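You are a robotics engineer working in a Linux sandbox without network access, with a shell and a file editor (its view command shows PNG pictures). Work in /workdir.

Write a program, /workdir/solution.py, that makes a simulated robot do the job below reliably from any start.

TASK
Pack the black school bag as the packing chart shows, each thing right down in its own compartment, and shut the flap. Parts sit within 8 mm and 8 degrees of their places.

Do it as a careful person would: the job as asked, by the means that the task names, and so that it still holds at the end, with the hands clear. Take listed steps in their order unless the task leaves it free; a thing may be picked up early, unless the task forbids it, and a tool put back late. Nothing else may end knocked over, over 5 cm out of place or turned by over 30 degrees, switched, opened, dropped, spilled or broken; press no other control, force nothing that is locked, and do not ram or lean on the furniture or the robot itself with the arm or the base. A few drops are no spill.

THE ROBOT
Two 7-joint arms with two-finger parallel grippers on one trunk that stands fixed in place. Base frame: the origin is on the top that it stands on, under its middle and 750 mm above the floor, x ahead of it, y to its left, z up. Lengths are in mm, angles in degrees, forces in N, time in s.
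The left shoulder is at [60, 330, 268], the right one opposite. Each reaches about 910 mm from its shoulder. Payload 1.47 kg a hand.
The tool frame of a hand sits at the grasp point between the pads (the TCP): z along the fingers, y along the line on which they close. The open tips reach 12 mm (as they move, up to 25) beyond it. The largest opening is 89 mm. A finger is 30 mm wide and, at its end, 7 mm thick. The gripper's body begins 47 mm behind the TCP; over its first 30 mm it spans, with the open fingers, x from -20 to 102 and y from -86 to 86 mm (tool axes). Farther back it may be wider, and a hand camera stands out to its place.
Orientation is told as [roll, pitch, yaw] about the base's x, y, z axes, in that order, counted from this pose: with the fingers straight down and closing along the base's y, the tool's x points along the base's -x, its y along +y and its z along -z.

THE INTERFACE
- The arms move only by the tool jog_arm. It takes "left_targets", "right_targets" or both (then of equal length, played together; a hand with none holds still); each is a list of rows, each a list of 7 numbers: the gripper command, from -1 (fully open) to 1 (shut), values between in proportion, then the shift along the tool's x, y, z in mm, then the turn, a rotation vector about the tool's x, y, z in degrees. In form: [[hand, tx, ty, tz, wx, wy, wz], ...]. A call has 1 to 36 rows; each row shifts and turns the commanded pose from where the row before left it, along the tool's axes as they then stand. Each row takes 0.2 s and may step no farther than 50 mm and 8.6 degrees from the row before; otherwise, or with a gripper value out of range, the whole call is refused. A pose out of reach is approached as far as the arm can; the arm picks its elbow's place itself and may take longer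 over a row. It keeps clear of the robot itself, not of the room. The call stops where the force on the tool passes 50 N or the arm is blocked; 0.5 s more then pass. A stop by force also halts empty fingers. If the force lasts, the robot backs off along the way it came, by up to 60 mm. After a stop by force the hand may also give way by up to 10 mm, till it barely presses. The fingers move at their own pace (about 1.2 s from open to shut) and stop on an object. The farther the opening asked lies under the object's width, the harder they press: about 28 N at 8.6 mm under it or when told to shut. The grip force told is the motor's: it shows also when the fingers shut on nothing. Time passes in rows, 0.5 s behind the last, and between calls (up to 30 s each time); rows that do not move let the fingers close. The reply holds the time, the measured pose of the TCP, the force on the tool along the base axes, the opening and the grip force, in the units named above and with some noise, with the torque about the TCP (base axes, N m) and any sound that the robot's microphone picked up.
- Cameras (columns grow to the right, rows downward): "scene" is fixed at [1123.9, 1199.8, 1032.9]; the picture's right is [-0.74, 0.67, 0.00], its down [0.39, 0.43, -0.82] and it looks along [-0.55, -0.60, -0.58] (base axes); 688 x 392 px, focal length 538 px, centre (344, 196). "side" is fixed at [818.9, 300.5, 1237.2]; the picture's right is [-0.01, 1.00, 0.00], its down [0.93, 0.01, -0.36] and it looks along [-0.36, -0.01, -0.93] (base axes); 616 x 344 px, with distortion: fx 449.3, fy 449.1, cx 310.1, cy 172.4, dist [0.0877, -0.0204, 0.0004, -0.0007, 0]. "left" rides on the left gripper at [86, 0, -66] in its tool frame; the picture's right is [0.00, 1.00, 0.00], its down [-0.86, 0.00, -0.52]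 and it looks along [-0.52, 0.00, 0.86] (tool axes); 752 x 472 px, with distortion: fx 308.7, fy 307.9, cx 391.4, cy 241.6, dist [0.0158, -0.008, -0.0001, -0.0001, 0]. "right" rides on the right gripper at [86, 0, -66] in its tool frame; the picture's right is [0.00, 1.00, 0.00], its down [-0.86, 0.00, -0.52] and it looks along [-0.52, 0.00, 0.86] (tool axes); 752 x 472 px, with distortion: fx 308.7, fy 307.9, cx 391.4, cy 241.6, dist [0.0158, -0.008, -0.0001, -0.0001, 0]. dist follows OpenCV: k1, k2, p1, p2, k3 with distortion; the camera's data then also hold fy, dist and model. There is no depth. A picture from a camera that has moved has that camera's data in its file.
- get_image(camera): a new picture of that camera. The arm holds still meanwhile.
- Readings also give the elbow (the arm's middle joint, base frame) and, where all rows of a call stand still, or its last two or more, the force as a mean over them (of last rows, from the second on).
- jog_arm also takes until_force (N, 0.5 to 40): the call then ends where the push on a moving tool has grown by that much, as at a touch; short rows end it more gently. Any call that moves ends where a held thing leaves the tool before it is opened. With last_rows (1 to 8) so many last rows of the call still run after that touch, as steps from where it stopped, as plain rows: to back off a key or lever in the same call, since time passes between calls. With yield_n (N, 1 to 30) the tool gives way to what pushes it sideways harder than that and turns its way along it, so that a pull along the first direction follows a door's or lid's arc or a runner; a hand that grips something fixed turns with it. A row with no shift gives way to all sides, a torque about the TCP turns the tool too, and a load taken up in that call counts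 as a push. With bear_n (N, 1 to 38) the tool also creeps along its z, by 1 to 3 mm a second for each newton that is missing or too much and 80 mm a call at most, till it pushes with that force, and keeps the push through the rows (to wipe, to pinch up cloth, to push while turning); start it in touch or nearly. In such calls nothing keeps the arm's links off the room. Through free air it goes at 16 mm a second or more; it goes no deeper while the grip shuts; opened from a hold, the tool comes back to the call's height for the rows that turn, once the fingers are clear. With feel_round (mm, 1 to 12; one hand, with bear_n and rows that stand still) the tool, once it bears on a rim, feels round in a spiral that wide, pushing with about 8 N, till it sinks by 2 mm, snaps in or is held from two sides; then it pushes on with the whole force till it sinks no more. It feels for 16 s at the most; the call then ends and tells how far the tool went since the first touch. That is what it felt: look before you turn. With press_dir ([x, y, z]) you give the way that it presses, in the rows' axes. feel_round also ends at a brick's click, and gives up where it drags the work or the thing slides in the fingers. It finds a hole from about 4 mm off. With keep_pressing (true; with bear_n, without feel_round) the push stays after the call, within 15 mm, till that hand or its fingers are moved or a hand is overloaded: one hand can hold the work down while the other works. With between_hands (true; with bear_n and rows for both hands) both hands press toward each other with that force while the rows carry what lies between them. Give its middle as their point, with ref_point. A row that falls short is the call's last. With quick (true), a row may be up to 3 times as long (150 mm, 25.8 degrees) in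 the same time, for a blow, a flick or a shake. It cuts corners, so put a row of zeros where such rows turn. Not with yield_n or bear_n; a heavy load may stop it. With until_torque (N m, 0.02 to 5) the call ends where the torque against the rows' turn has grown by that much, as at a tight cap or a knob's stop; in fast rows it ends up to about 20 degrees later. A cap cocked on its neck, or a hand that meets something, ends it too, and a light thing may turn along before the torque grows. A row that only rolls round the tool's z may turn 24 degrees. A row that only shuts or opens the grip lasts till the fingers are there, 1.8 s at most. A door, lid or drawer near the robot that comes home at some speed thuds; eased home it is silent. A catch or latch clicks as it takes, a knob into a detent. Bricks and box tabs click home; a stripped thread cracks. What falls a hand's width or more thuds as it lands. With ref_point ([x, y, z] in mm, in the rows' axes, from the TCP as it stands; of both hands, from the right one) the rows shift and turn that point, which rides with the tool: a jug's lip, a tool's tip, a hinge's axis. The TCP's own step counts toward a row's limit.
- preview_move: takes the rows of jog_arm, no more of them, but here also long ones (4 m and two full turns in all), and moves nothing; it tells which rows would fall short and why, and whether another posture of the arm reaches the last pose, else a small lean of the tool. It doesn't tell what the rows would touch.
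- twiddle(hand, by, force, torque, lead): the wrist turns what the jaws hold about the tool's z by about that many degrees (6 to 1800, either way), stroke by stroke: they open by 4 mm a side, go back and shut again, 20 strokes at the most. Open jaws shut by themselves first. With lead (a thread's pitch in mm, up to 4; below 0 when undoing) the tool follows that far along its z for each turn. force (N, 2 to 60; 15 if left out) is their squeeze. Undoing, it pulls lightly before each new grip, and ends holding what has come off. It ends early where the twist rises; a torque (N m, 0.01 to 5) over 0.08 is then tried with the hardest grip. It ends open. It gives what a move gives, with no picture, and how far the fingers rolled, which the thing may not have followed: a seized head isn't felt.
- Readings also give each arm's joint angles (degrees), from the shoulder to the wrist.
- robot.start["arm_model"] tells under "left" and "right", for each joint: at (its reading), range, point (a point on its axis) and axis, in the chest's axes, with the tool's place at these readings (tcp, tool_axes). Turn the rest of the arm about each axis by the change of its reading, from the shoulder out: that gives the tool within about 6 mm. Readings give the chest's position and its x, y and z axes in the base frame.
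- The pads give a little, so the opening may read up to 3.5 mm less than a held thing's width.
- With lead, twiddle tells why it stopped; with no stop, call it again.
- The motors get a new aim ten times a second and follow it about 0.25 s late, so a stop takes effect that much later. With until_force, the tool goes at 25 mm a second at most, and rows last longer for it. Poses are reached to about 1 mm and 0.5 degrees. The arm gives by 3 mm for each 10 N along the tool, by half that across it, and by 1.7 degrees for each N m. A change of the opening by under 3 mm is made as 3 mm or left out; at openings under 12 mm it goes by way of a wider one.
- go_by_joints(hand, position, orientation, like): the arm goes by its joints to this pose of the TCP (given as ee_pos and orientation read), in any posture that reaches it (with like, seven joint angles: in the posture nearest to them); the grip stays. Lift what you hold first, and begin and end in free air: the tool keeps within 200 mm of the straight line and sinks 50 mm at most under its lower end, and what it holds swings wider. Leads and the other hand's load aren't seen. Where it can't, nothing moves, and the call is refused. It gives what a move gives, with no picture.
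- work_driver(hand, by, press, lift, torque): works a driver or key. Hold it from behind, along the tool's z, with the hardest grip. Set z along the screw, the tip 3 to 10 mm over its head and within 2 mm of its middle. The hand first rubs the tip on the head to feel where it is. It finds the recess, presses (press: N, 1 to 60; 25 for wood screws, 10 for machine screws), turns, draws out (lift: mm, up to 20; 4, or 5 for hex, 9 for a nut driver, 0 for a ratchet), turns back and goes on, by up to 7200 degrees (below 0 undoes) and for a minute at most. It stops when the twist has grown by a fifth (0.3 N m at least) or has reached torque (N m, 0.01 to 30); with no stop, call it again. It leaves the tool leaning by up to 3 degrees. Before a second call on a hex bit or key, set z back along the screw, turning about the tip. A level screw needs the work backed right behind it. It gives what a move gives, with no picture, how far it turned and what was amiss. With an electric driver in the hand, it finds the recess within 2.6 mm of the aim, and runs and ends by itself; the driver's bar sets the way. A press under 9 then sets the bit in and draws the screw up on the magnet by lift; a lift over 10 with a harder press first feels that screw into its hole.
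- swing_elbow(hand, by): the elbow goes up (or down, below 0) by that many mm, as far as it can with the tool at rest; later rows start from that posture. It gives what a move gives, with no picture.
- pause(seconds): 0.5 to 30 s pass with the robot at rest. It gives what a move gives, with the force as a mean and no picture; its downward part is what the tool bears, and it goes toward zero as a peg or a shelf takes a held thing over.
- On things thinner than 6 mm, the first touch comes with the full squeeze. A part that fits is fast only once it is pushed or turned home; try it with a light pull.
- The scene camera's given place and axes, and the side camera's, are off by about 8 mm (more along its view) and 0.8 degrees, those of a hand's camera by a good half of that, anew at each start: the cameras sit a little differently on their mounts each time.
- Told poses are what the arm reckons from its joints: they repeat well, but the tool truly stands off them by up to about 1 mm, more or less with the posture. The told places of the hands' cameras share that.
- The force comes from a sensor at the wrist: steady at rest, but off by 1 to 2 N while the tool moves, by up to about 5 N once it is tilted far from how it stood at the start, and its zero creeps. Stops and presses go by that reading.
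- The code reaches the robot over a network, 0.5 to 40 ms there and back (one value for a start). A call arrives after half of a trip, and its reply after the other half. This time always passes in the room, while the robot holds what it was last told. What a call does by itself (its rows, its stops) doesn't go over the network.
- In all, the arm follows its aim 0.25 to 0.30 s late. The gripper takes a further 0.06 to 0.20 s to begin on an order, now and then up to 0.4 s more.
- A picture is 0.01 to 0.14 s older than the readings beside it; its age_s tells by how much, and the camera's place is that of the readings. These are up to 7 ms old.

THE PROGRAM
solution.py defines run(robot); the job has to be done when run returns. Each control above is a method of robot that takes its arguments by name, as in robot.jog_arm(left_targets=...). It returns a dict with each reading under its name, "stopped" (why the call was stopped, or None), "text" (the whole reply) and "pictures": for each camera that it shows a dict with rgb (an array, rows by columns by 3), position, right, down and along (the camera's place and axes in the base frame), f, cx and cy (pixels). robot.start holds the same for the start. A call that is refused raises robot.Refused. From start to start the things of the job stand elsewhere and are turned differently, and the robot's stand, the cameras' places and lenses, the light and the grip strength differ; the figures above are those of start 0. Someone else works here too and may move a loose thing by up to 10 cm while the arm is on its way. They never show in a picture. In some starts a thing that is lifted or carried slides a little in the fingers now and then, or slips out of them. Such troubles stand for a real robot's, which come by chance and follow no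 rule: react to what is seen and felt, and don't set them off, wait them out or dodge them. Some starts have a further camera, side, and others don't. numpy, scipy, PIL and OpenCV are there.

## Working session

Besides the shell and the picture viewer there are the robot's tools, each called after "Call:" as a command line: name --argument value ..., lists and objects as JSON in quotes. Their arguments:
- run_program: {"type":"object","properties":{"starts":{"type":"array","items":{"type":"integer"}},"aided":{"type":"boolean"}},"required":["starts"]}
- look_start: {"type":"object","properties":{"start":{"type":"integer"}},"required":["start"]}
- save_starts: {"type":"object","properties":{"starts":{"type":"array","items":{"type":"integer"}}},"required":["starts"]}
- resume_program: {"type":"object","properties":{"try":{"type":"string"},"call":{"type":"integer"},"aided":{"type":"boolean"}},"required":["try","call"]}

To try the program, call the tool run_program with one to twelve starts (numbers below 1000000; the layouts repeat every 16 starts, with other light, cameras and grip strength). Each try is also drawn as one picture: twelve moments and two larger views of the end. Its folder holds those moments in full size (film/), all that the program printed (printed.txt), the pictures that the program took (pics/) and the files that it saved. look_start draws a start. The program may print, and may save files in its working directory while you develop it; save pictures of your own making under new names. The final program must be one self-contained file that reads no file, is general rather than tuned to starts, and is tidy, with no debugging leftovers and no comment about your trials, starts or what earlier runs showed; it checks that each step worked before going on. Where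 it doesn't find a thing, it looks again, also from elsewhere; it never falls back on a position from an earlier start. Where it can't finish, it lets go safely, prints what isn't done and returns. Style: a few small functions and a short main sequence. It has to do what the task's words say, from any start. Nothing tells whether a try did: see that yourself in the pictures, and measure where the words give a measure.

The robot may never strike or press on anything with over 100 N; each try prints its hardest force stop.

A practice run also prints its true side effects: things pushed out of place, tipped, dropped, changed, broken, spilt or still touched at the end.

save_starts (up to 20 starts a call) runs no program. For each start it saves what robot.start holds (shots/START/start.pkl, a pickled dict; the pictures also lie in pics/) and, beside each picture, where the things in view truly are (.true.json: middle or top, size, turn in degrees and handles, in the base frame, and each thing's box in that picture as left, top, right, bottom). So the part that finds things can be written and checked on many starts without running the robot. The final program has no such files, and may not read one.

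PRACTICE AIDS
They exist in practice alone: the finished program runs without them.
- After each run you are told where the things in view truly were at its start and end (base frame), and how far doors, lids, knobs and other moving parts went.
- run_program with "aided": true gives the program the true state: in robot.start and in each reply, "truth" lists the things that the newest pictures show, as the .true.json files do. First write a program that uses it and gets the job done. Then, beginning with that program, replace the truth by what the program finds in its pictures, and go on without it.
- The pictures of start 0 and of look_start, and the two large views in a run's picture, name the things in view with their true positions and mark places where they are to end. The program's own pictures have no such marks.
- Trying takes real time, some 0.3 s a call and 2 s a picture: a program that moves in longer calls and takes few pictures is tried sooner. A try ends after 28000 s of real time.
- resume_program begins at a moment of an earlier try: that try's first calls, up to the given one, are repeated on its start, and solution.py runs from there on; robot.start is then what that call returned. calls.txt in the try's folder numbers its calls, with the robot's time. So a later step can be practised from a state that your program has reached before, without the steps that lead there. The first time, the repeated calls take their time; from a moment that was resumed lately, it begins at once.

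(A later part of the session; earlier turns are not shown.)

```bash
cd /workdir && cat mk.sh && wc -l dev/p*.py dev/dbg.py && cat dev/p1_geo.py dev/p2_models.py
```

```text
cd /workdir; cat dev/p1_geo.py dev/p2_models.py dev/p3_vision.py dev/p4_arm.py dev/p5_job.py dev/dbg.py > solution.py; python -c "import ast;ast.parse(open('solution.py').read())"
  142 dev/p1_geo.py
  172 dev/p2_models.py
  229 dev/p3_vision.py
  174 dev/p4_arm.py
  407 dev/p5_job.py
   72 dev/dbg.py
 1196 total
"""Packs the school bag as its chart shows and shuts the flap.

Things are found by fitting models of their edges to the pictures of the hand cameras.
Lengths are in mm and angles in degrees. A thing's own x is its thickness, toward the front.
"""
from itertools import product

import cv2
import numpy as np
from numpy.linalg import norm
from scipy.spatial.transform import Rotation

X, Y, Z = np.eye(3)
DOWN = np.diag([-1.0, 1.0, -1.0])       # the tool's axes at orientation zero
FULL_GAP = 89.0


class Trouble(Exception):
    """A step did not work."""


# ---------------------------------------------------------------- geometry

def unit(v):
    return v / (norm(v, axis=-1, keepdims=True) + 1e-12)


def turn(degrees):
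    """The rotation matrix of a rotation vector."""
    return cv2.Rodrigues(np.radians(np.asarray(degrees, float)))[0]


def turn_of(R):
    return Rotation.from_matrix(R).as_rotvec(degrees=True)


def wrap(angle):
    return (angle + 180.0) % 360.0 - 180.0


def grid(*spans):
    """All combinations of values, each axis given as (reach either way, spacing) or 0."""
    axes = [np.arange(-(s[0] // s[1]), s[0] // s[1] + 1) * s[1] if s else [0.0] for s in spans]
    return np.stack(np.meshgrid(*axes, indexing="ij"), -1).reshape(-1, len(spans)).astype(np.float32)


def twice(R):
    """The rotation as it acts on six-vectors of shift and turn."""
    return np.kron(np.eye(2), R)


def give(*spreads, axes=np.eye(3)):
    """The information matrix of a pose that may shift and turn by so much along these axes."""
    return twice(axes) @ np.diag(np.array(spreads, float) ** -2) @ twice(axes).T


class Pose:
    """A rigid placement; `a @ b` chains poses or maps points."""

    def __init__(self, p=(0, 0, 0), R=np.eye(3)):
        self.p, self.R = np.array(p, float), np.array(R, float)

    def __matmul__(self, other):
        if isinstance(other, Pose):
            return Pose(self @ other.p, self.R @ other.R)
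        return np.asarray(other, float) @ self.R.T + self.p

    def inv(self):
        return Pose(-self.R.T @ self.p, self.R.T)

    def shifted(self, by):
        return Pose(self.p + by, self.R)

    def raised(self, by):
        return self.shifted(Z * by)

    def at_height(self, z):
        return self.raised(z - self.p[2])

    def nudged(self, step):
        """Shifted and turned along its own axes by a six-vector."""
        return self @ Pose(step[:3], turn(step[3:]))

    def moved(self, step):
        """Shifted and turned along the base's axes by a six-vector."""
        return Pose(self.p + step[:3], turn(step[3:]) @ self.R)

    def step_to(self, other):
        rel = self.inv() @ other
        return np.r_[rel.p, turn_of(rel.R)]

    def near(self, other, distance, angle):
        step = self.step_to(other)
        return norm(step[:3]) < distance and norm(step[3:]) < angle

    @property
    def yaw(self):
        return np.degrees(np.arctan2(-self.R[0, 1], self.R[1, 1]))


def hand_pose(p, yaw, lean=0.0):
    """Fingers down at this yaw; lean tips the camera toward looking straight down."""
    return Pose(p, turn(Z * yaw) @ turn(Y * lean) @ DOWN)


def solids(pose, boxes, radius=0.0):
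    """Boxes (low and high corner) as rows of centre, three axes, half size and a padding radius."""
    boxes = np.array(boxes, float).reshape(-1, 2, 3)
    return np.c_[pose @ boxes.mean(1), np.tile(pose.R.T.ravel(), (len(boxes), 1)),
                 abs(boxes[:, 1] - boxes[:, 0]) / 2, radius * np.ones(len(boxes))]


def balls(centres, radii):
    return solids(Pose(), np.stack([centres, centres], 1), np.array(radii))


def clearance(a, b):
    """A lower bound of the least distance between two sets of solids."""
    apart = a[:, None, :3] - b[:, :3]
    axes_a, axes_b = a[:, 3:12].reshape(-1, 3, 3), b[:, 3:12].reshape(-1, 3, 3)
    local = np.einsum("ijk,jak->ija", apart, axes_b)
    outside = local - np.clip(local, -b[:, 12:15], b[:, 12:15])
    rough = norm(outside, axis=2) - (norm(a[:, 12:15], axis=1) + a[:, 15])[:, None] - b[:, 15]
    i, j = np.nonzero(rough < 60)
    if not len(i):
        return 60.0
    A, B = axes_a[i], axes_b[j]
    ways = unit(np.concatenate([A, B, np.cross(A[:, :, None], B[:, None]).reshape(-1, 9, 3), outside[i, j, None] @ B], 1))
    gaps = (abs(ways @ apart[i, j, :, None]) - abs(ways @ A.swapaxes(1, 2)) @ a[i, 12:15, None]
            - abs(ways @ B.swapaxes(1, 2)) @ b[j, 12:15, None])[..., 0]
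    return min(60.0, (gaps.max(1) - a[i, 15] - b[j, 15]).min())


def hidden(eye, points, blockers):
    """Which points lie behind one of these solids."""
    axes, half = blockers[:, 3:12].reshape(-1, 3, 3), blockers[:, 12:15] + blockers[:, 15:]
    origin = np.einsum("jak,jk->ja", axes, eye - blockers[:, :3])
    rays = ((points - eye) @ axes.reshape(-1, 3).T).reshape(len(points), len(axes), 3) + 1e-9
    enter, leave = (-half * np.sign(rays) - origin) / rays, (half * np.sign(rays) - origin) / rays
    enter, leave = enter.max(2), leave.min(2)
    return ((enter < leave) & (enter > 0) & (enter < 1)).any(1)


# ---------------------------------------------------------------- models of the things

HINGE, OPEN = np.array([-59, 0, 177]), 150      # the flap's axis in the bag, and how far it opens
BLACK = [(-0.03, blue, light) for blue in (0.04, 0.1) for light in (-0.8, -1.2, -1.7, -2.2, -2.8)]


def edge(a, b, face, other_face, rounding=0.0, shade=0.0):
    """Samples along an edge; shade tells whether `face` is lighter (1) or darker (-1) than what lies past it."""
    a, b = np.array(a, float), np.array(b, float)
    count = max(1, int(norm(b - a) / 5))
    points = a + np.outer(np.arange(count) + 0.5, b - a) / count
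    return np.c_[points, np.tile(np.r_[unit(b - a), face, other_face, rounding, shade], (count, 1))]


def box_edges(low, high, rounding=0.0, only=None, shade=0.0):
    """The edges of a box; `only` lists the pairs of faces whose edges are wanted."""
    middle, half = (np.array(high) + low) / 2, (np.array(high) - low) / 2 - rounding
    pairs = only or [(s * a, t * b) for a, b in ((Z, X), (Z, Y), (X, Y)) for s, t in product((1, -1), repeat=2)]
    ends = [(middle + (a + b) * half, np.cross(a, b) * half) for a, b in pairs]
    return np.vstack([edge(at - along, at + along, a, b, rounding, shade) for (at, along), (a, b) in zip(ends, pairs)])


def tube_edges(radius, low, high, rounding):
    """The sides and rims of a cylinder round z."""
    rows = [edge(Z * (low + rounding), Z * (high - rounding), a, b, radius) for a, b in product((X, -X), (Y, -Y))]
    for angle, (z, cap) in product(range(0, 360, 12), ((low + rounding, -Z), (high - rounding, Z))):
        out, along, _ = turn(Z * angle).T
        at = out * (radius - rounding) + Z * z
        rows.append(edge(at - along, at + along, cap, out, rounding))
    return np.vstack(rows)


class Thing:
    """A rigid model: its edges, the boxes round it, the boxes that hide its own far edges, its colours and its pose.

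    A colour is log(red / green), log(blue / green) and log(brightness), all against those of the desk.
    """
    pose = None

    def __init__(self, name, edges, boxes, colours, inset=0.5):
        self.name, self.edges, self.boxes = name, np.vstack(edges), np.sort(np.array(boxes, float), axis=1)
        self.core, self.colours = self.boxes + [[inset], [-inset]], np.array(colours, np.float32)

    def solids(self, padding=0.0):
        return solids(self.pose, self.boxes, padding)


class Item(Thing):
    """One of the things to pack; place is the middle of its compartment's floor in the bag."""
    freedom = give(5, 5, 2, 0.5, 0.5, 3)

    def __init__(self, name, size, place, colours, rounding=0.0):
        self.size = np.array(size, float)
        half = self.size / 2
        super().__init__(name, [box_edges(-half, half, rounding)], [(-half, half)], colours, 0.5 + 0.3 * rounding)
        self.place = Pose(place).raised(half[2])
        self.width, self.round = self.size[0], False
        ways = np.eye(3), np.array([-Z, -X, Y]).T, np.array([X, -Z, Y]).T
        self.rests = [Pose(Z * (5 + abs(R[2]) @ half), R) for R in ways]
        self.inside = grid(*[(1, 0.5)] * 3) * (half - 3)

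    @property
    def top(self):
        return self.pose.p[2] + abs(self.pose.R[2]) @ self.size / 2

    def marks(self, R):
        """Points that show in its colours from above, when it is turned by R, and their weights."""
        points = self.inside @ R.T
        points = points[points[:, 2] > points[:, 2].max() - 1]
        return points, np.full(len(points), 1 / len(points))


def make_flask():
    flask = Item("teal flask", (55, 55, 156), (-25, 119.3, 6), [(-0.62, 0.03, -0.55)])
    flask.edges = np.vstack([tube_edges(27.3, -78, 42.5, 3.5), tube_edges(20.7, 48.7, 77.6, 2.7)])
    flask.core = np.array([((-19, -19, -77), (19, 19, 42)), ((-14, -14, 42), (14, 14, 76))])
    flask.inside = flask.inside * (0.7, 0.7, 0.55) - Z * 30
    flask.rests[2] = Pose(R=turn(Z * 180)) @ flask.rests[1]
    flask.width, flask.round = 41.5, True
    return flask


def make_document_case():
    case = Item("document case", (18, 228, 162), (-44, -32.8, 6), [(-0.03, 0.16, 0.15)], 2)
    paper = np.array([5, 105, 73.5])
    case.edges = np.vstack([case.edges, box_edges(-paper, paper)])
    case.core = np.array([(0.5 - paper, paper - 0.5), ((-7, -30, 75), (7, 30, 79))])
    return case


def make_items():
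    """The things in the order in which they are packed: the low ones first."""
    flowers = [(0.24, -0.2, 0), (0.54, 0.14, -0.1), (-0.29, -0.23, -0.15), (-0.15, 0.27, 0), (0.11, -0.55, 0)]
    return [Item("red dictionary", (32, 140, 100), (56, -78, 40), [(0.92, -0.05, -0.75)]),
            Item("flowered pencil case", (32, 54, 158), (30, 119.3, 6), flowers, 7),
            make_flask(),
            Item("pencil tin", (24, 82, 160), (56.3, 41.3, 6), [(-0.22, 0.53, -0.8)], 4),
            Item("green exercise book", (7, 226, 144), (22.5, -32.8, 6), [(-0.55, -0.38, -0.35)]),
            Item("beige reading book", (17, 226, 150), (0.5, -32.8, 6), [(0.06, -0.18, 0)]),
            Item("white magazine", (7, 226, 156), (-21.5, -32.8, 6), [(-0.02, 0.08, 0.35)]),
            make_document_case()]


class Bag(Thing):
    """The bag without its flap: x to its front, the origin under its middle. It stands, or lies back on its open flap."""
    freedom, unmoved = give(20, 20, 0.01, 0.01, 0.01, 5), give(1, 1, 0.01, 0.01, 0.01, 0.3)
    rests = Pose(), Pose(Z * 59.4, turn(-Y * 64))

    def __init__(self):
        back, front, right, left = (Z, -X), (Z, X), (Z, -Y), (Z, Y)
        dividers = [((x - 3.1, -150, 0), (x + 3.1, 84.5, top), [back, front, right])
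                    for x, top in ((-30, 124), (-13, 119), (14, 114), (31, 109))]
        dividers += [((-55, 84.5, 0), (78, 88.7, 115), [right, left]),
                     ((4.9, 88.7, 0), (11.1, 150, 110), [back, front, left]),
                     ((49, 88.7, 0), (78, 150, 100), [back, left]),
                     ((34, -6, 0), (78, -1.8, 105), [right, left]),
                     ((34, -1.8, 0), (41.4, 84.5, 105), [front]),
                     ((71.2, -1.8, 0), (78, 84.5, 105), [back]),
                     ((34, -150, 0), (78, -6, 40.3), [right])]
        edges = [box_edges(low, high, only=sides, shade=1) for low, high, sides in dividers]
        walls = [((-59, -150, 0), (-55, 150, 174)), ((78, -150, 0), (82, 150, 117))]
        for side in (Y, -Y):
            walls.append((side * 150 - X * 59, side * 154 + (82, 0, 172)))
            edges += [edge(side * 154 + (-54, 0, 173), side * 154 + (76, 0, 173), *faces, 1.5, 1)
                      for faces in ((Z, -side), (-side, -Z))]
            edges += [edge(side * 154 - X * 55, side * 154 + X * 78, side, -Z, shade=-1)]
        pocket = ((82, -115, 20), (94.5, 115, 90))
        super().__init__("school bag", edges, walls + [d[:2] for d in dividers] + [pocket], BLACK)

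    def marks(self, R):
        """Points of it and its open flap, which show black, and with negative weights points just beside them."""
        section = [(70, 20), (70, 100), (60, 130), (0, 165), (-50, 170), (-90, 195), (-130, 218), (-175, 245), (-155, 300)]
        within = [(x, y, z) for x, z in section for y in (-143, -128, -60, 60, 128, 143)]
        beside = [(x, y, z) for x, z in section[2:] for y in (-168, 168)] + [(125, y, 20) for y in (-140, -70, 0, 70, 140)]
        return (within + beside) @ R.T, np.r_[[1 / len(within)] * len(within), [-0.6 / len(beside)] * len(beside)]


class Flap(Thing):
    """The bag's flap, the origin on its hinge; shut, it runs along x and its lip hangs down in front."""

    def __init__(self, bag):
        panel, lip = ((0, -155, -1.5), (147, 155, 1.5)), ((143.5, -155, -80), (147, 155, 0))
        edges = [box_edges(*panel, only=list(product((Z, -Z), (Y, -Y))), shade=-1),
                 box_edges(*lip, only=list(product((X, -X), (Y, -Y))), shade=-1)]
        super().__init__("flap", edges, [panel, lip, ((147, -17, -74), (165, 17, -50))], BLACK)
        self.bag, self.angle = bag, OPEN

    @property
    def pose(self):
        return self.bag.pose and self.bag.pose @ Pose(HINGE, turn(-Y * self.angle))


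def tip_reach(gap):
    """How far the finger tips reach beyond the TCP at this opening."""
    return np.sqrt(55.0 ** 2 - (gap / 2 - 9) ** 2) - 30.0


def hand_boxes(gap):
    tip, inner = tip_reach(gap), gap / 2
    fingers = [((-15, s * inner, tip - end), (15, s * (inner + thick), tip - begin))
               for s in (1, -1) for begin, end, thick in ((0, 8, 7), (8, 45, 13), (42, tip + 80, max(42, 60 - inner)))]
    return fingers + [((-20, -52, -80), (20, 52, -55)), ((-38, -52, -160), (38, 52, -68)), ((38, -30, -115), (102, 30, -47))]


# The desk top, the wall, the post between the arms and the corner where the chart stands.
ROOM = np.vstack([solids(Pose(), [((-240, -400, -40), (560, 1400, 0)), ((-300, -1000, 0), (-240, 1400, 1200))]),
                  solids(Pose((30, 10, 0), turn(-14 * Y)), ((-45, -45, 0), (45, 45, 900))),
                  solids(Pose((215, 440, 0), turn(-26 * Y)), ((-150, 0, 0), (0, 500, 322)))])

# Where the bag and its flap may be, as long as it has not been seen.
UNSEEN = solids(Pose(), ((135, -150, 0), (560, 800, 330)))
```

```bash
cd /workdir && cat dev/p3_vision.py
```

```text
# ---------------------------------------------------------------- fitting models to pictures

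POSTURE_SLACK = give(0.3, 0.3, 0.3, 0.07, 0.07, 0.07)


class Mount:
    """How a camera sits off its told place, and how sure that is."""

    def __init__(self):
        self.step = np.zeros(6)
        self.information = give(6, 6, 6, 0.6, 0.6, 0.6)


class View:
    """A picture with its camera, and the parts of the robot that may hide things in it."""

    def __init__(self, picture, mount, blockers):
        axes = np.array([picture["right"], picture["down"], picture["along"]]).T
        self.told = Pose(picture["position"], Rotation.from_matrix(axes).as_matrix())
        self.mount, self.slack, self.blockers = mount, np.zeros(6), blockers
        self.focus = np.array([picture["f"], picture.get("fy", picture["f"])])
        self.centre = np.array([picture["cx"], picture["cy"]]) - 0.5
        self.bend = picture.get("dist", [0, 0])[:2]
        self.rgb = picture["rgb"].astype(np.float32)
        tone = cv2.GaussianBlur(100 * (self.rgb / np.percentile(self.rgb, 80)) ** np.float32(0.7), (0, 0), 0.6).astype(np.float32)
        colour = np.log(cv2.GaussianBlur(self.rgb, (0, 0), 0.7) + 6) @ np.float32([[1, 0, 1 / 3], [-1, -1, 1 / 3], [0, 1, 1 / 3]])
        self.colour = colour - np.median(colour[colour[..., 2] > np.median(colour[..., 2])], 0)
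        self.slopes = [cv2.Sobel(tone, cv2.CV_32F, *way, scale=1 / 8) for way in ((1, 0), (0, 1))]

    @property
    def pose(self):
        return self.told.nudged(self.mount.step + self.slack)

    def pixels(self, local):
        """Where points of the camera's frame show, and which of them are in the picture."""
        flat = local[..., :2] / np.maximum(local[..., 2:], 1)
        r2 = np.minimum((flat ** 2).sum(-1, keepdims=True), 3)
        at = flat * (1 + self.bend[0] * r2 + self.bend[1] * r2 ** 2) * self.focus + self.centre
        return at, (local[..., 2] > 25) & (at > 3).all(-1) & (at < np.array(self.rgb.shape[1::-1]) - 4).all(-1)


def likeness(colour, thing):
    """How well each of these colours suits the thing, from 0 to 1."""
    spreads = np.outer(0.035 + 0.2 * norm(thing.colours[:, :2], axis=1), (1, 1, 0)) + (0, 0, 0.45)
    return np.exp(-0.5 * np.min([(((colour - c) / s) ** 2).sum(-1) for c, s in zip(thing.colours, spreads)], 0))


def sample(image, at):
    at = at.astype(np.float32)
    return cv2.remap(image, at[..., 0], at[..., 1], cv2.INTER_LINEAR, borderMode=cv2.BORDER_REPLICATE)


class Outline:
    """The visible edge samples of a thing in one view, and the contrast found across each."""

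    def __init__(self, view, thing, others, reach):
        point, along, face, other, (rounding, shade) = (*np.split(thing.edges[:, :12], 4, 1), thing.edges[:, 12:].T)
        camera = view.pose
        relative = camera.inv() @ thing.pose
        sight = unit(relative.inv().p - point)
        facing, other_facing = (face * sight).sum(1), (other * sight).sum(1)
        crease = (facing > 0) & (other_facing > 0)
        out = unit(face * abs(other_facing)[:, None] + other * abs(facing)[:, None])
        point = point + out * rounding[:, None]
        local = relative @ point
        at, seen = view.pixels(local)
        seen &= (facing * other_facing < 0) | crease & (rounding == 0) & ((np.minimum(facing, other_facing) > 0.06) | (shade > 0))
        blockers = np.vstack([view.blockers, solids(thing.pose, thing.core)]
                             + [o.solids(1.0) for o in others if o is not thing and o.pose is not None])
        seen[seen] = ~hidden(camera.p, thing.pose @ point[seen], blockers)
        local, point, at, shade = local[seen], point[seen], at[seen], shade[seen]
        plane = np.cross(local, along[seen] @ relative.R.T)
        outward = np.where(facing[seen, None] > 0, other[seen], out[seen]) @ relative.R.T
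        plane *= np.sign((plane * outward).sum(1, keepdims=True)) / (norm(plane[:, :2], axis=1, keepdims=True) + 1e-9)
        pull = plane * view.focus[0] / local[:, 2:]
        self.by_camera = -np.c_[pull, np.radians(np.cross(local, pull))]
        self.by_thing = np.c_[pull, np.radians(np.cross(local - relative.p, pull))] @ twice(camera.R).T
        self.view, self.thing, self.at, self.across, self.index = view, thing, at, plane[:, :2], np.flatnonzero(seen)
        self.offsets = np.arange(-reach, reach + 0.1, 0.5)
        self.contrast = self.favour = np.zeros((0, len(self.offsets)))
        if len(at):
            line = at[:, None] + self.offsets[:, None] * self.across[:, None]
            self.contrast = self.profiles(line, shade)
            within, beyond = (likeness(sample(view.colour, line + k * self.across[:, None]), thing) for k in (-2, 2))
            self.favour = np.where((crease[seen] | (shade > 0))[:, None], 1, (1 + within - beyond) / 2)

    def profiles(self, line, shade):
        aside = self.across[:, None, ::-1] * (1.7, -1.7)
        slope = sum(sample(image, line + k * aside) * self.across[:, axis, None, None]
                    for axis, image in enumerate(self.view.slopes) for k in (-1, 0, 1)) / 3
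        return np.where(shade[:, None] == 0, norm(slope, axis=2) / 3 ** 0.5, -shade[:, None] * slope.mean(2)).clip(0)

    def peaks(self):
        """How surely each place across each sample is the crest of an edge, from 0 to 1."""
        c = self.contrast
        crest = np.pad((c[:, 1:-1] > c[:, :-2]) & (c[:, 1:-1] >= c[:, 2:]), ((0, 0), (1, 1)))
        return crest * c ** 2 / (c ** 2 + 1.2 ** 2)

    def misses(self, spread):
        """For each sample the way to its likeliest edge, in pixels, and the trust in that."""
        peaks, rows = self.peaks(), np.arange(len(self.at))
        best = (peaks * self.favour * self.contrast ** 0.5 * np.exp(-0.5 * (self.offsets / spread) ** 2)).argmax(1).clip(1, len(self.offsets) - 2)
        before, top, after = (self.contrast[rows, best + k] for k in (-1, 0, 1))
        fine = (0.5 * (after - before) / np.maximum(2 * top - before - after, 1e-6)).clip(-0.5, 0.5)
        return self.offsets[best] + 0.5 * fine, peaks[rows, best]

    def votes(self, shifts, spread):
        """How well the edges are met when the samples shift as given, one column for each trial."""
        peaks = self.peaks() * self.favour
        table = np.zeros_like(peaks, np.float32)
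        for k in range(-int(4 * spread), int(4 * spread) + 1):
            table = np.maximum(table, np.roll(peaks, k, 1) * np.exp(-0.125 * (k / spread) ** 2))
        table[:, [0, -1]] = 0
        column = (2 * shifts + (table.shape[1] / 2)).astype(np.int32).clip(0, table.shape[1] - 1)
        return np.take_along_axis(table, column, 1).sum(0)


def sweep(views, thing, others, steps, axes=np.eye(3), spread=1.5):
    """Move the thing by the one of these small steps, along these axes, that meets the most edges."""
    total, steps = np.zeros(len(steps)), (steps @ twice(axes).T).astype(np.float32)
    for view in views:
        outline = Outline(view, thing, others, 40)
        total += outline.votes(outline.by_thing.astype(np.float32) @ steps.T, spread)
    thing.pose = thing.pose.moved(steps[((total + 1) * (1 - 0.004 * norm(steps, axis=1))).argmax()])


def line_up(view, thing, others):
    """Find roughly how far an uncalibrated camera is off, by the edges of one thing."""
    steps = grid((30, 2.5), (30, 2.5), (16, 4), 0, 0, (3, 1))
    outline = Outline(view, thing, others, 40)
    view.slack = view.slack + steps[outline.votes(outline.by_camera.astype(np.float32) @ steps.T, 1.5).argmax()]


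def fit(views, freedoms, others, spreads=(3, 2, 1.5, 1, 1), calibrate=False):
    """Adjust the poses of things, given with their freedom, and the cameras till the edges agree."""
    things, mounts = list(freedoms), list({view.mount: 0 for view in views})
    slot = {key: np.arange(6) + 6 * i for i, key in enumerate(things + views + mounts)}
    begun = {thing: thing.pose for thing in things} | {mount: mount.step for mount in mounts}
    prior = np.zeros((6 * len(slot),) * 2)
    for key, at in slot.items():
        prior[np.ix_(at, at)] = key.information if key in mounts else freedoms.get(key, POSTURE_SLACK)
    for spread in spreads:
        outlines = [Outline(view, thing, others, 2 * spread + 1) for view in views for thing in things]
        miss, trust = map(np.concatenate, zip(*[outline.misses(spread) for outline in outlines]))
        J, row = np.zeros((len(miss), len(prior))), 0
        for outline in outlines:
            block, row = J[row:row + len(outline.at)], row + len(outline.at)
            block[:, slot[outline.thing]] = outline.by_thing
            block[:, slot[outline.view]] = block[:, slot[outline.view.mount]] = outline.by_camera
        state = np.concatenate([twice(begun[thing].R) @ begun[thing].step_to(thing.pose) for thing in things] + [view.slack for view in views]
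                               + [mount.step - begun[mount] for mount in mounts])
        step = np.zeros(len(prior))
        for _ in range(4):
            weight = 0.5 * trust / (1 + ((miss - J @ step) / (0.6 * spread)) ** 2) ** 2
            information = prior + J.T @ (J * weight[:, None])
            step = np.linalg.solve(information, J.T @ (weight * miss) - prior @ state)
        for thing in things:
            thing.pose = thing.pose.moved(step[slot[thing]])
        for view in views:
            view.slack = view.slack + step[slot[view]]
        for mount in mounts:
            mount.step = mount.step + step[slot[mount]]
    for mount in mounts:
        if calibrate:
            mount.information = np.linalg.inv(np.linalg.inv(information)[np.ix_(slot[mount], slot[mount])])
        else:
            for view in views:
                view.slack = view.slack + (mount.step - begun[mount]) * (view.mount is mount)
            mount.step = begun[mount]


def support(views, thing, others):
    """The share of the thing's visible edges that the pictures bear out."""
    found = [Outline(view, thing, others, 3).misses(1.0) for view in views]
    miss, trust = map(np.concatenate, zip(*found))
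    return (trust * (abs(miss) < 1.0)).sum() / (len(miss) + 10)


def follow(views, thing, others, steps, freedom, axes=np.eye(3)):
    """Fit the thing where it is thought to be, or one of these steps away if that is clearly better; gives the support."""
    expected, results = thing.pose, []
    for handicap in (0, 0.1):
        thing.pose = expected
        if handicap:
            sweep(views, thing, others, steps, axes)
        fit(views, {thing: freedom}, others)
        results.append((support(views, thing, others) - handicap, thing.pose))
    thing.pose = max(results, key=lambda result: result[0])[1]
    return support(views, thing, others)


def coverage(views, maps, spots, points, weights):
    """How well the pictures show a thing's colours at these points round each spot."""
    shown = [view.pixels(view.pose.inv() @ (spots[:, None] + points)) for view in views]
    return np.mean([np.where(seen, sample(likely, at), 0.3) @ weights for likely, (at, seen) in zip(maps, shown)], 0).clip(0)


def guesses(views, maps, thing, rest):
    """The few best places on the desk, by colour, for the thing when it rests that way."""
    spots = grid((160, 5), (560, 5), 0) + (390, 200, rest.p[2])
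    widened = [cv2.dilate(likely, np.ones((9, 9))) for likely in maps]
    spots = spots[coverage(views, widened, spots, Z * thing.marks(rest.R)[0][:, 2].mean(), [1]) > 0.5]
    if not len(spots):
        return
    turns = [turn(Z * yaw) @ rest.R for yaw in range(-88, 90, 4)]
    scores = np.array([coverage(views, maps, spots, *thing.marks(R)) for R in turns])
    for _ in range(3):
        way, spot = np.unravel_index(scores.argmax(), scores.shape)
        yield scores[way, spot], Pose(spots[spot], turns[way])
        scores[:, norm(spots - spots[spot], axis=1) < 25] = 0


def recognise(views, thing, others):
    """Search the pictures for the thing by its colours and edges; tells whether it was found."""
    known, maps = thing.pose, [likeness(view.colour, thing).astype(np.float32) for view in views]
    ranked = sorted((guess for rest in thing.rests for guess in guesses(views, maps, thing, rest)), key=lambda guess: -guess[0])
    best, merit = None, 0.3
    for handicap, pose in [(1.0, known)] * bool(known) + [(0.9, pose) for score, pose in ranked[:6] if score > 0.4]:
        thing.pose = pose
        sweep(views, thing, others, grid((24, 3), (24, 3), 0, 0, 0, (9, 1.5)), spread=2.5)
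        sweep(views, thing, others, grid((6, 1.5), (6, 1.5), 0, 0, 0, (3, 1)))
        fit(views, {thing: thing.freedom}, others)
        colours = coverage(views, maps, thing.pose.p[None], *thing.marks(thing.pose.R))[0]
        score = handicap * support(views, thing, others) * colours ** 0.5
        if score > merit:
            best, merit = thing.pose, score
    thing.pose, thing.merit = best or known, merit
    return best is not None
```

```bash
cd /workdir && cat dev/p4_arm.py
```

```text
# ---------------------------------------------------------------- the arms

CAMERA = Pose((86, 0, -66), turn(Y * -31.0) @ turn(Z * 90.0))      # in the tool's frame


def viewpoint(target, azimuth, elevation, distance):
    """The hand pose whose camera sees the target from that side, clear of the fingers."""
    eye = target + distance * turn(Z * azimuth) @ turn(-Y * elevation) @ X
    hand = hand_pose((0, 0, 0), azimuth + 180, elevation - 70)
    return hand.shifted(eye - hand @ CAMERA.p)


class Arm:
    """One arm: its readings, a model of its joints, and its moves."""

    def __init__(self, robot, side):
        self.robot, self.side, self.mount = robot, side, Mount()
        model = robot.start["arm_model"][side]
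        chest = Pose(robot.start["chest position"], np.array(robot.start["chest axes"]).T)
        self.q0, self.limits = np.array(model["at"]), np.array(model["range"]) + (5, -5)
        self.limits[3] = 25, 166
        self.points, self.axes = chest @ model["point"], unit(np.array(model["axis"]) @ chest.R.T)
        self.sense = np.sign(self.axes[0, 2])
        self.heard = []
        self.read(robot.start)
        self.tool0 = self.aim = self.pose
        self.command, self.post, self.load = -1.0, None, None

    def read(self, reply):
        position, angles, self.q, self.gap = (
            np.array(reply[f"{self.side}_{name}"]) for name in ("ee_pos", "orientation", "joint angles", "finger_gap"))
        self.pose = Pose(position, Rotation.from_euler("xyz", angles, degrees=True).as_matrix() @ DOWN)
        self.stopped = reply.get("stopped")
        self.heard.append(reply.get("heard"))

    def chain(self, q):
        """The tool's pose and the joints' points and axes at these joint angles."""
        turns = Rotation.from_rotvec(self.axes * (q - self.q0)[:, None], degrees=True).as_matrix()
        R, p, points, axes = np.eye(3), np.zeros(3), [], []
        for point, axis, rotation in zip(self.points, self.axes, turns):
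            points.append(R @ point + p)
            axes.append(R @ axis)
            R = R @ rotation
            p = points[-1] - R @ point
        return Pose(p, R) @ self.tool0, np.array(points), np.array(axes)

    def links(self, q):
        """Balls that fill the arm from its shoulder to its wrist."""
        _, points, axes = self.chain(q)
        shoulder, elbow, wrist, flange = points[[0, 3, 4, 6]]
        bulge, up = self.sense * axes[1:3]
        upper = ((85, 0, 55), (40, 0, 55), (85, 40, 55), (80, 78, 58), (45, 115, 58), (0, 55, 54), (0, 110, 54), (0, 160, 58),
                 (0, 215, 52), (0, 260, 48))
        centres = [shoulder + b * bulge + u * up for b, u, _ in upper]
        centres += [elbow + side * axes[3] for side in (-60, 0, 60)] + list(np.linspace(elbow, wrist, 7)[1:])
        centres += [wrist + side * axes[5] for side in (-45, 45)] + list(np.linspace(wrist, flange, 3)[1:])
        return balls(centres, [ball[2] for ball in upper] + [48] * (len(centres) - len(upper)))

    def hand(self):
        return solids(self.pose, hand_boxes(self.gap))

    def swept(self, pose):
        """The open hand at this pose, and a ball round it that is sure to contain what it holds."""
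        return np.vstack([solids(pose, hand_boxes(FULL_GAP)), balls([pose.p], [norm(self.load.size) - 25 if self.load else 0])])

    def solve(self, q, pose, rounds, free=np.ones(7)):
        """Joint angles near q that reach the pose, changed by least squares as the arm itself does; else None."""
        for _ in range(rounds):
            tool, points, axes = self.chain(q)
            miss = np.r_[pose.p - tool.p, 4 * np.degrees(cv2.Rodrigues(pose.R @ tool.R.T)[0][:, 0])]
            if norm(miss) < 1:
                return q
            J = np.r_[np.radians(np.cross(axes, tool.p - points).T), 4 * axes.T] * free
            step = J.T @ np.linalg.solve(J @ J.T + 0.02 * np.eye(6), miss)
            q = np.clip(q + step * min(1, 25 / abs(step).max()), *self.limits.T)
        return None

    def bearing(self, p):
        return np.degrees(np.arctan2(*(p - self.points[0])[1::-1]))

    def split(self, pose):
        """An orientation as a lean off the vertical and a wrist roll that is 0 in the middle of its range."""
        axis = np.cross(-Z, pose.R[:, 2])
        lean = unit(axis) * np.degrees(np.arctan2(norm(axis), -pose.R[2, 2]))
        return lean, wrap(Pose(R=turn(-lean) @ pose.R).yaw - self.bearing(pose.p) - 180)

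    def postures(self, pose):
        """Elbow-up postures that reach the pose, for a range of angles of the first joint."""
        straight = self.sense * self.bearing(pose.p - 247 * pose.R[:, 2])
        for twist in (0, 25, -25, 50, 38, 12, 62, 75, -50, 100):
            first = np.array([straight + twist, -10, -twist, 110, 0, 80, -self.sense * self.split(pose)[1]])
            q = self.solve(first, pose, 25, np.arange(7) > 0)
            if q is not None:
                yield q

    def path(self, start, goals, step=35.0, spin=7.0):
        """Poses along straight lines through the goals, the wrist rolling the way that its range allows."""
        poses = []
        for a, b in zip([start, *goals], goals):
            (lean_a, roll_a), (lean_b, roll_b) = self.split(a), self.split(b)
            if a.near(b, np.inf, 30):
                roll_b = roll_a + wrap(roll_b - roll_a)
            begin, end = np.r_[a.p, lean_a, roll_a + self.bearing(a.p)], np.r_[b.p, lean_b, roll_b + self.bearing(b.p)]
            count = int(max(norm((end - begin)[:3]) / step, norm((end - begin)[3:]) / spin)) + 1
            poses += [Pose(v[:3], turn(v[3:6]) @ turn(Z * (v[6] + 180)) @ DOWN) for v in np.linspace(begin, end, count + 1)[1:]]
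        return poses

    def room(self, q, obstacles):
        """The room round the links; the shoulder, which is always near the flap, needs less of it."""
        links = self.links(q)
        return min(4 * clearance(links[:8], obstacles), clearance(links[8:], obstacles))

    def room_along(self, q, poses, obstacles):
        """The least room that the links have on the way through these poses; negative if it is out of reach."""
        room = 60.0
        for pose in poses:
            q = self.solve(q, pose, 6)
            if q is None or room < 0:
                return -100.0
            room = min(room, self.room(q, obstacles), 5 + 2 * abs(q[:, None] - self.limits).min())
        return room

    def room_swinging(self, start, end, obstacles):
        """The least room that the arm and the hand have between two postures; a tight start is allowed for."""
        between = np.linspace(start, end, 2 + int(abs(end - start).max() / 8))
        rooms = [min(self.room(q, obstacles), clearance(self.swept(self.chain(q)[0]), obstacles)) for q in between]
        return min(rooms[-1], min(rooms) + max(0, 6 - rooms[0]))

    def lifted(self, q):
        """A posture like q with the hand held high, as a way round what stands on the desk."""
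        pose = self.chain(q)[0]
        high = self.solve(q, pose.at_height(max(480, pose.p[2])), 25)
        return q if high is None else high

    def rows(self, poses):
        return [[self.command] + a.step_to(b).tolist() for a, b in zip([self.aim] + poses, poses)]

    def settle(self, reply, goal):
        self.read(reply)
        reached = not self.stopped and self.pose.near(goal, 6, 3)
        self.aim = goal if reached else self.pose
        return reached

    def move(self, *goals, step=35.0, spin=7.0, **options):
        """Go straight through the goals; tells whether the last one was reached."""
        poses = self.path(self.aim, goals, step, spin)
        for i in range(0, len(poses), 36):
            part = poses[i:i + 36]
            if not self.settle(self.robot.jog_arm(**{f"{self.side}_targets": self.rows(part)}, **options), part[-1]):
                return False
        return True

    def feel(self, goal, step=5.0, force=5.0):
        """Go slowly to the goal; tells whether it was reached without a touch."""
        return self.move(goal, step=step, spin=2.0, until_force=force)

    def swing(self, pose, q, split=True):
        """Go by the joints, through free air, to this pose and posture; in two halves if it is refused whole."""
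        angles = Rotation.from_matrix(pose.R @ DOWN).as_euler("xyz", degrees=True)
        try:
            reply = self.robot.go_by_joints(hand=self.side, position=pose.p.tolist(), orientation=angles.tolist(), like=q.tolist())
        except self.robot.Refused:
            half = (self.q + q) / 2
            return split and self.swing(self.chain(half)[0], half, False) and self.swing(pose, q, False)
        return self.settle(reply, pose)

    def rise(self, height):
        self.move(self.aim.at_height(max(height, self.aim.p[2])))

    def open_to(self, gap):
        self.command = float(np.clip(1 - 2 * gap / FULL_GAP, -1, 1))
        self.read(self.robot.jog_arm(**{f"{self.side}_targets": [[self.command, 0, 0, 0, 0, 0, 0]]}))
```

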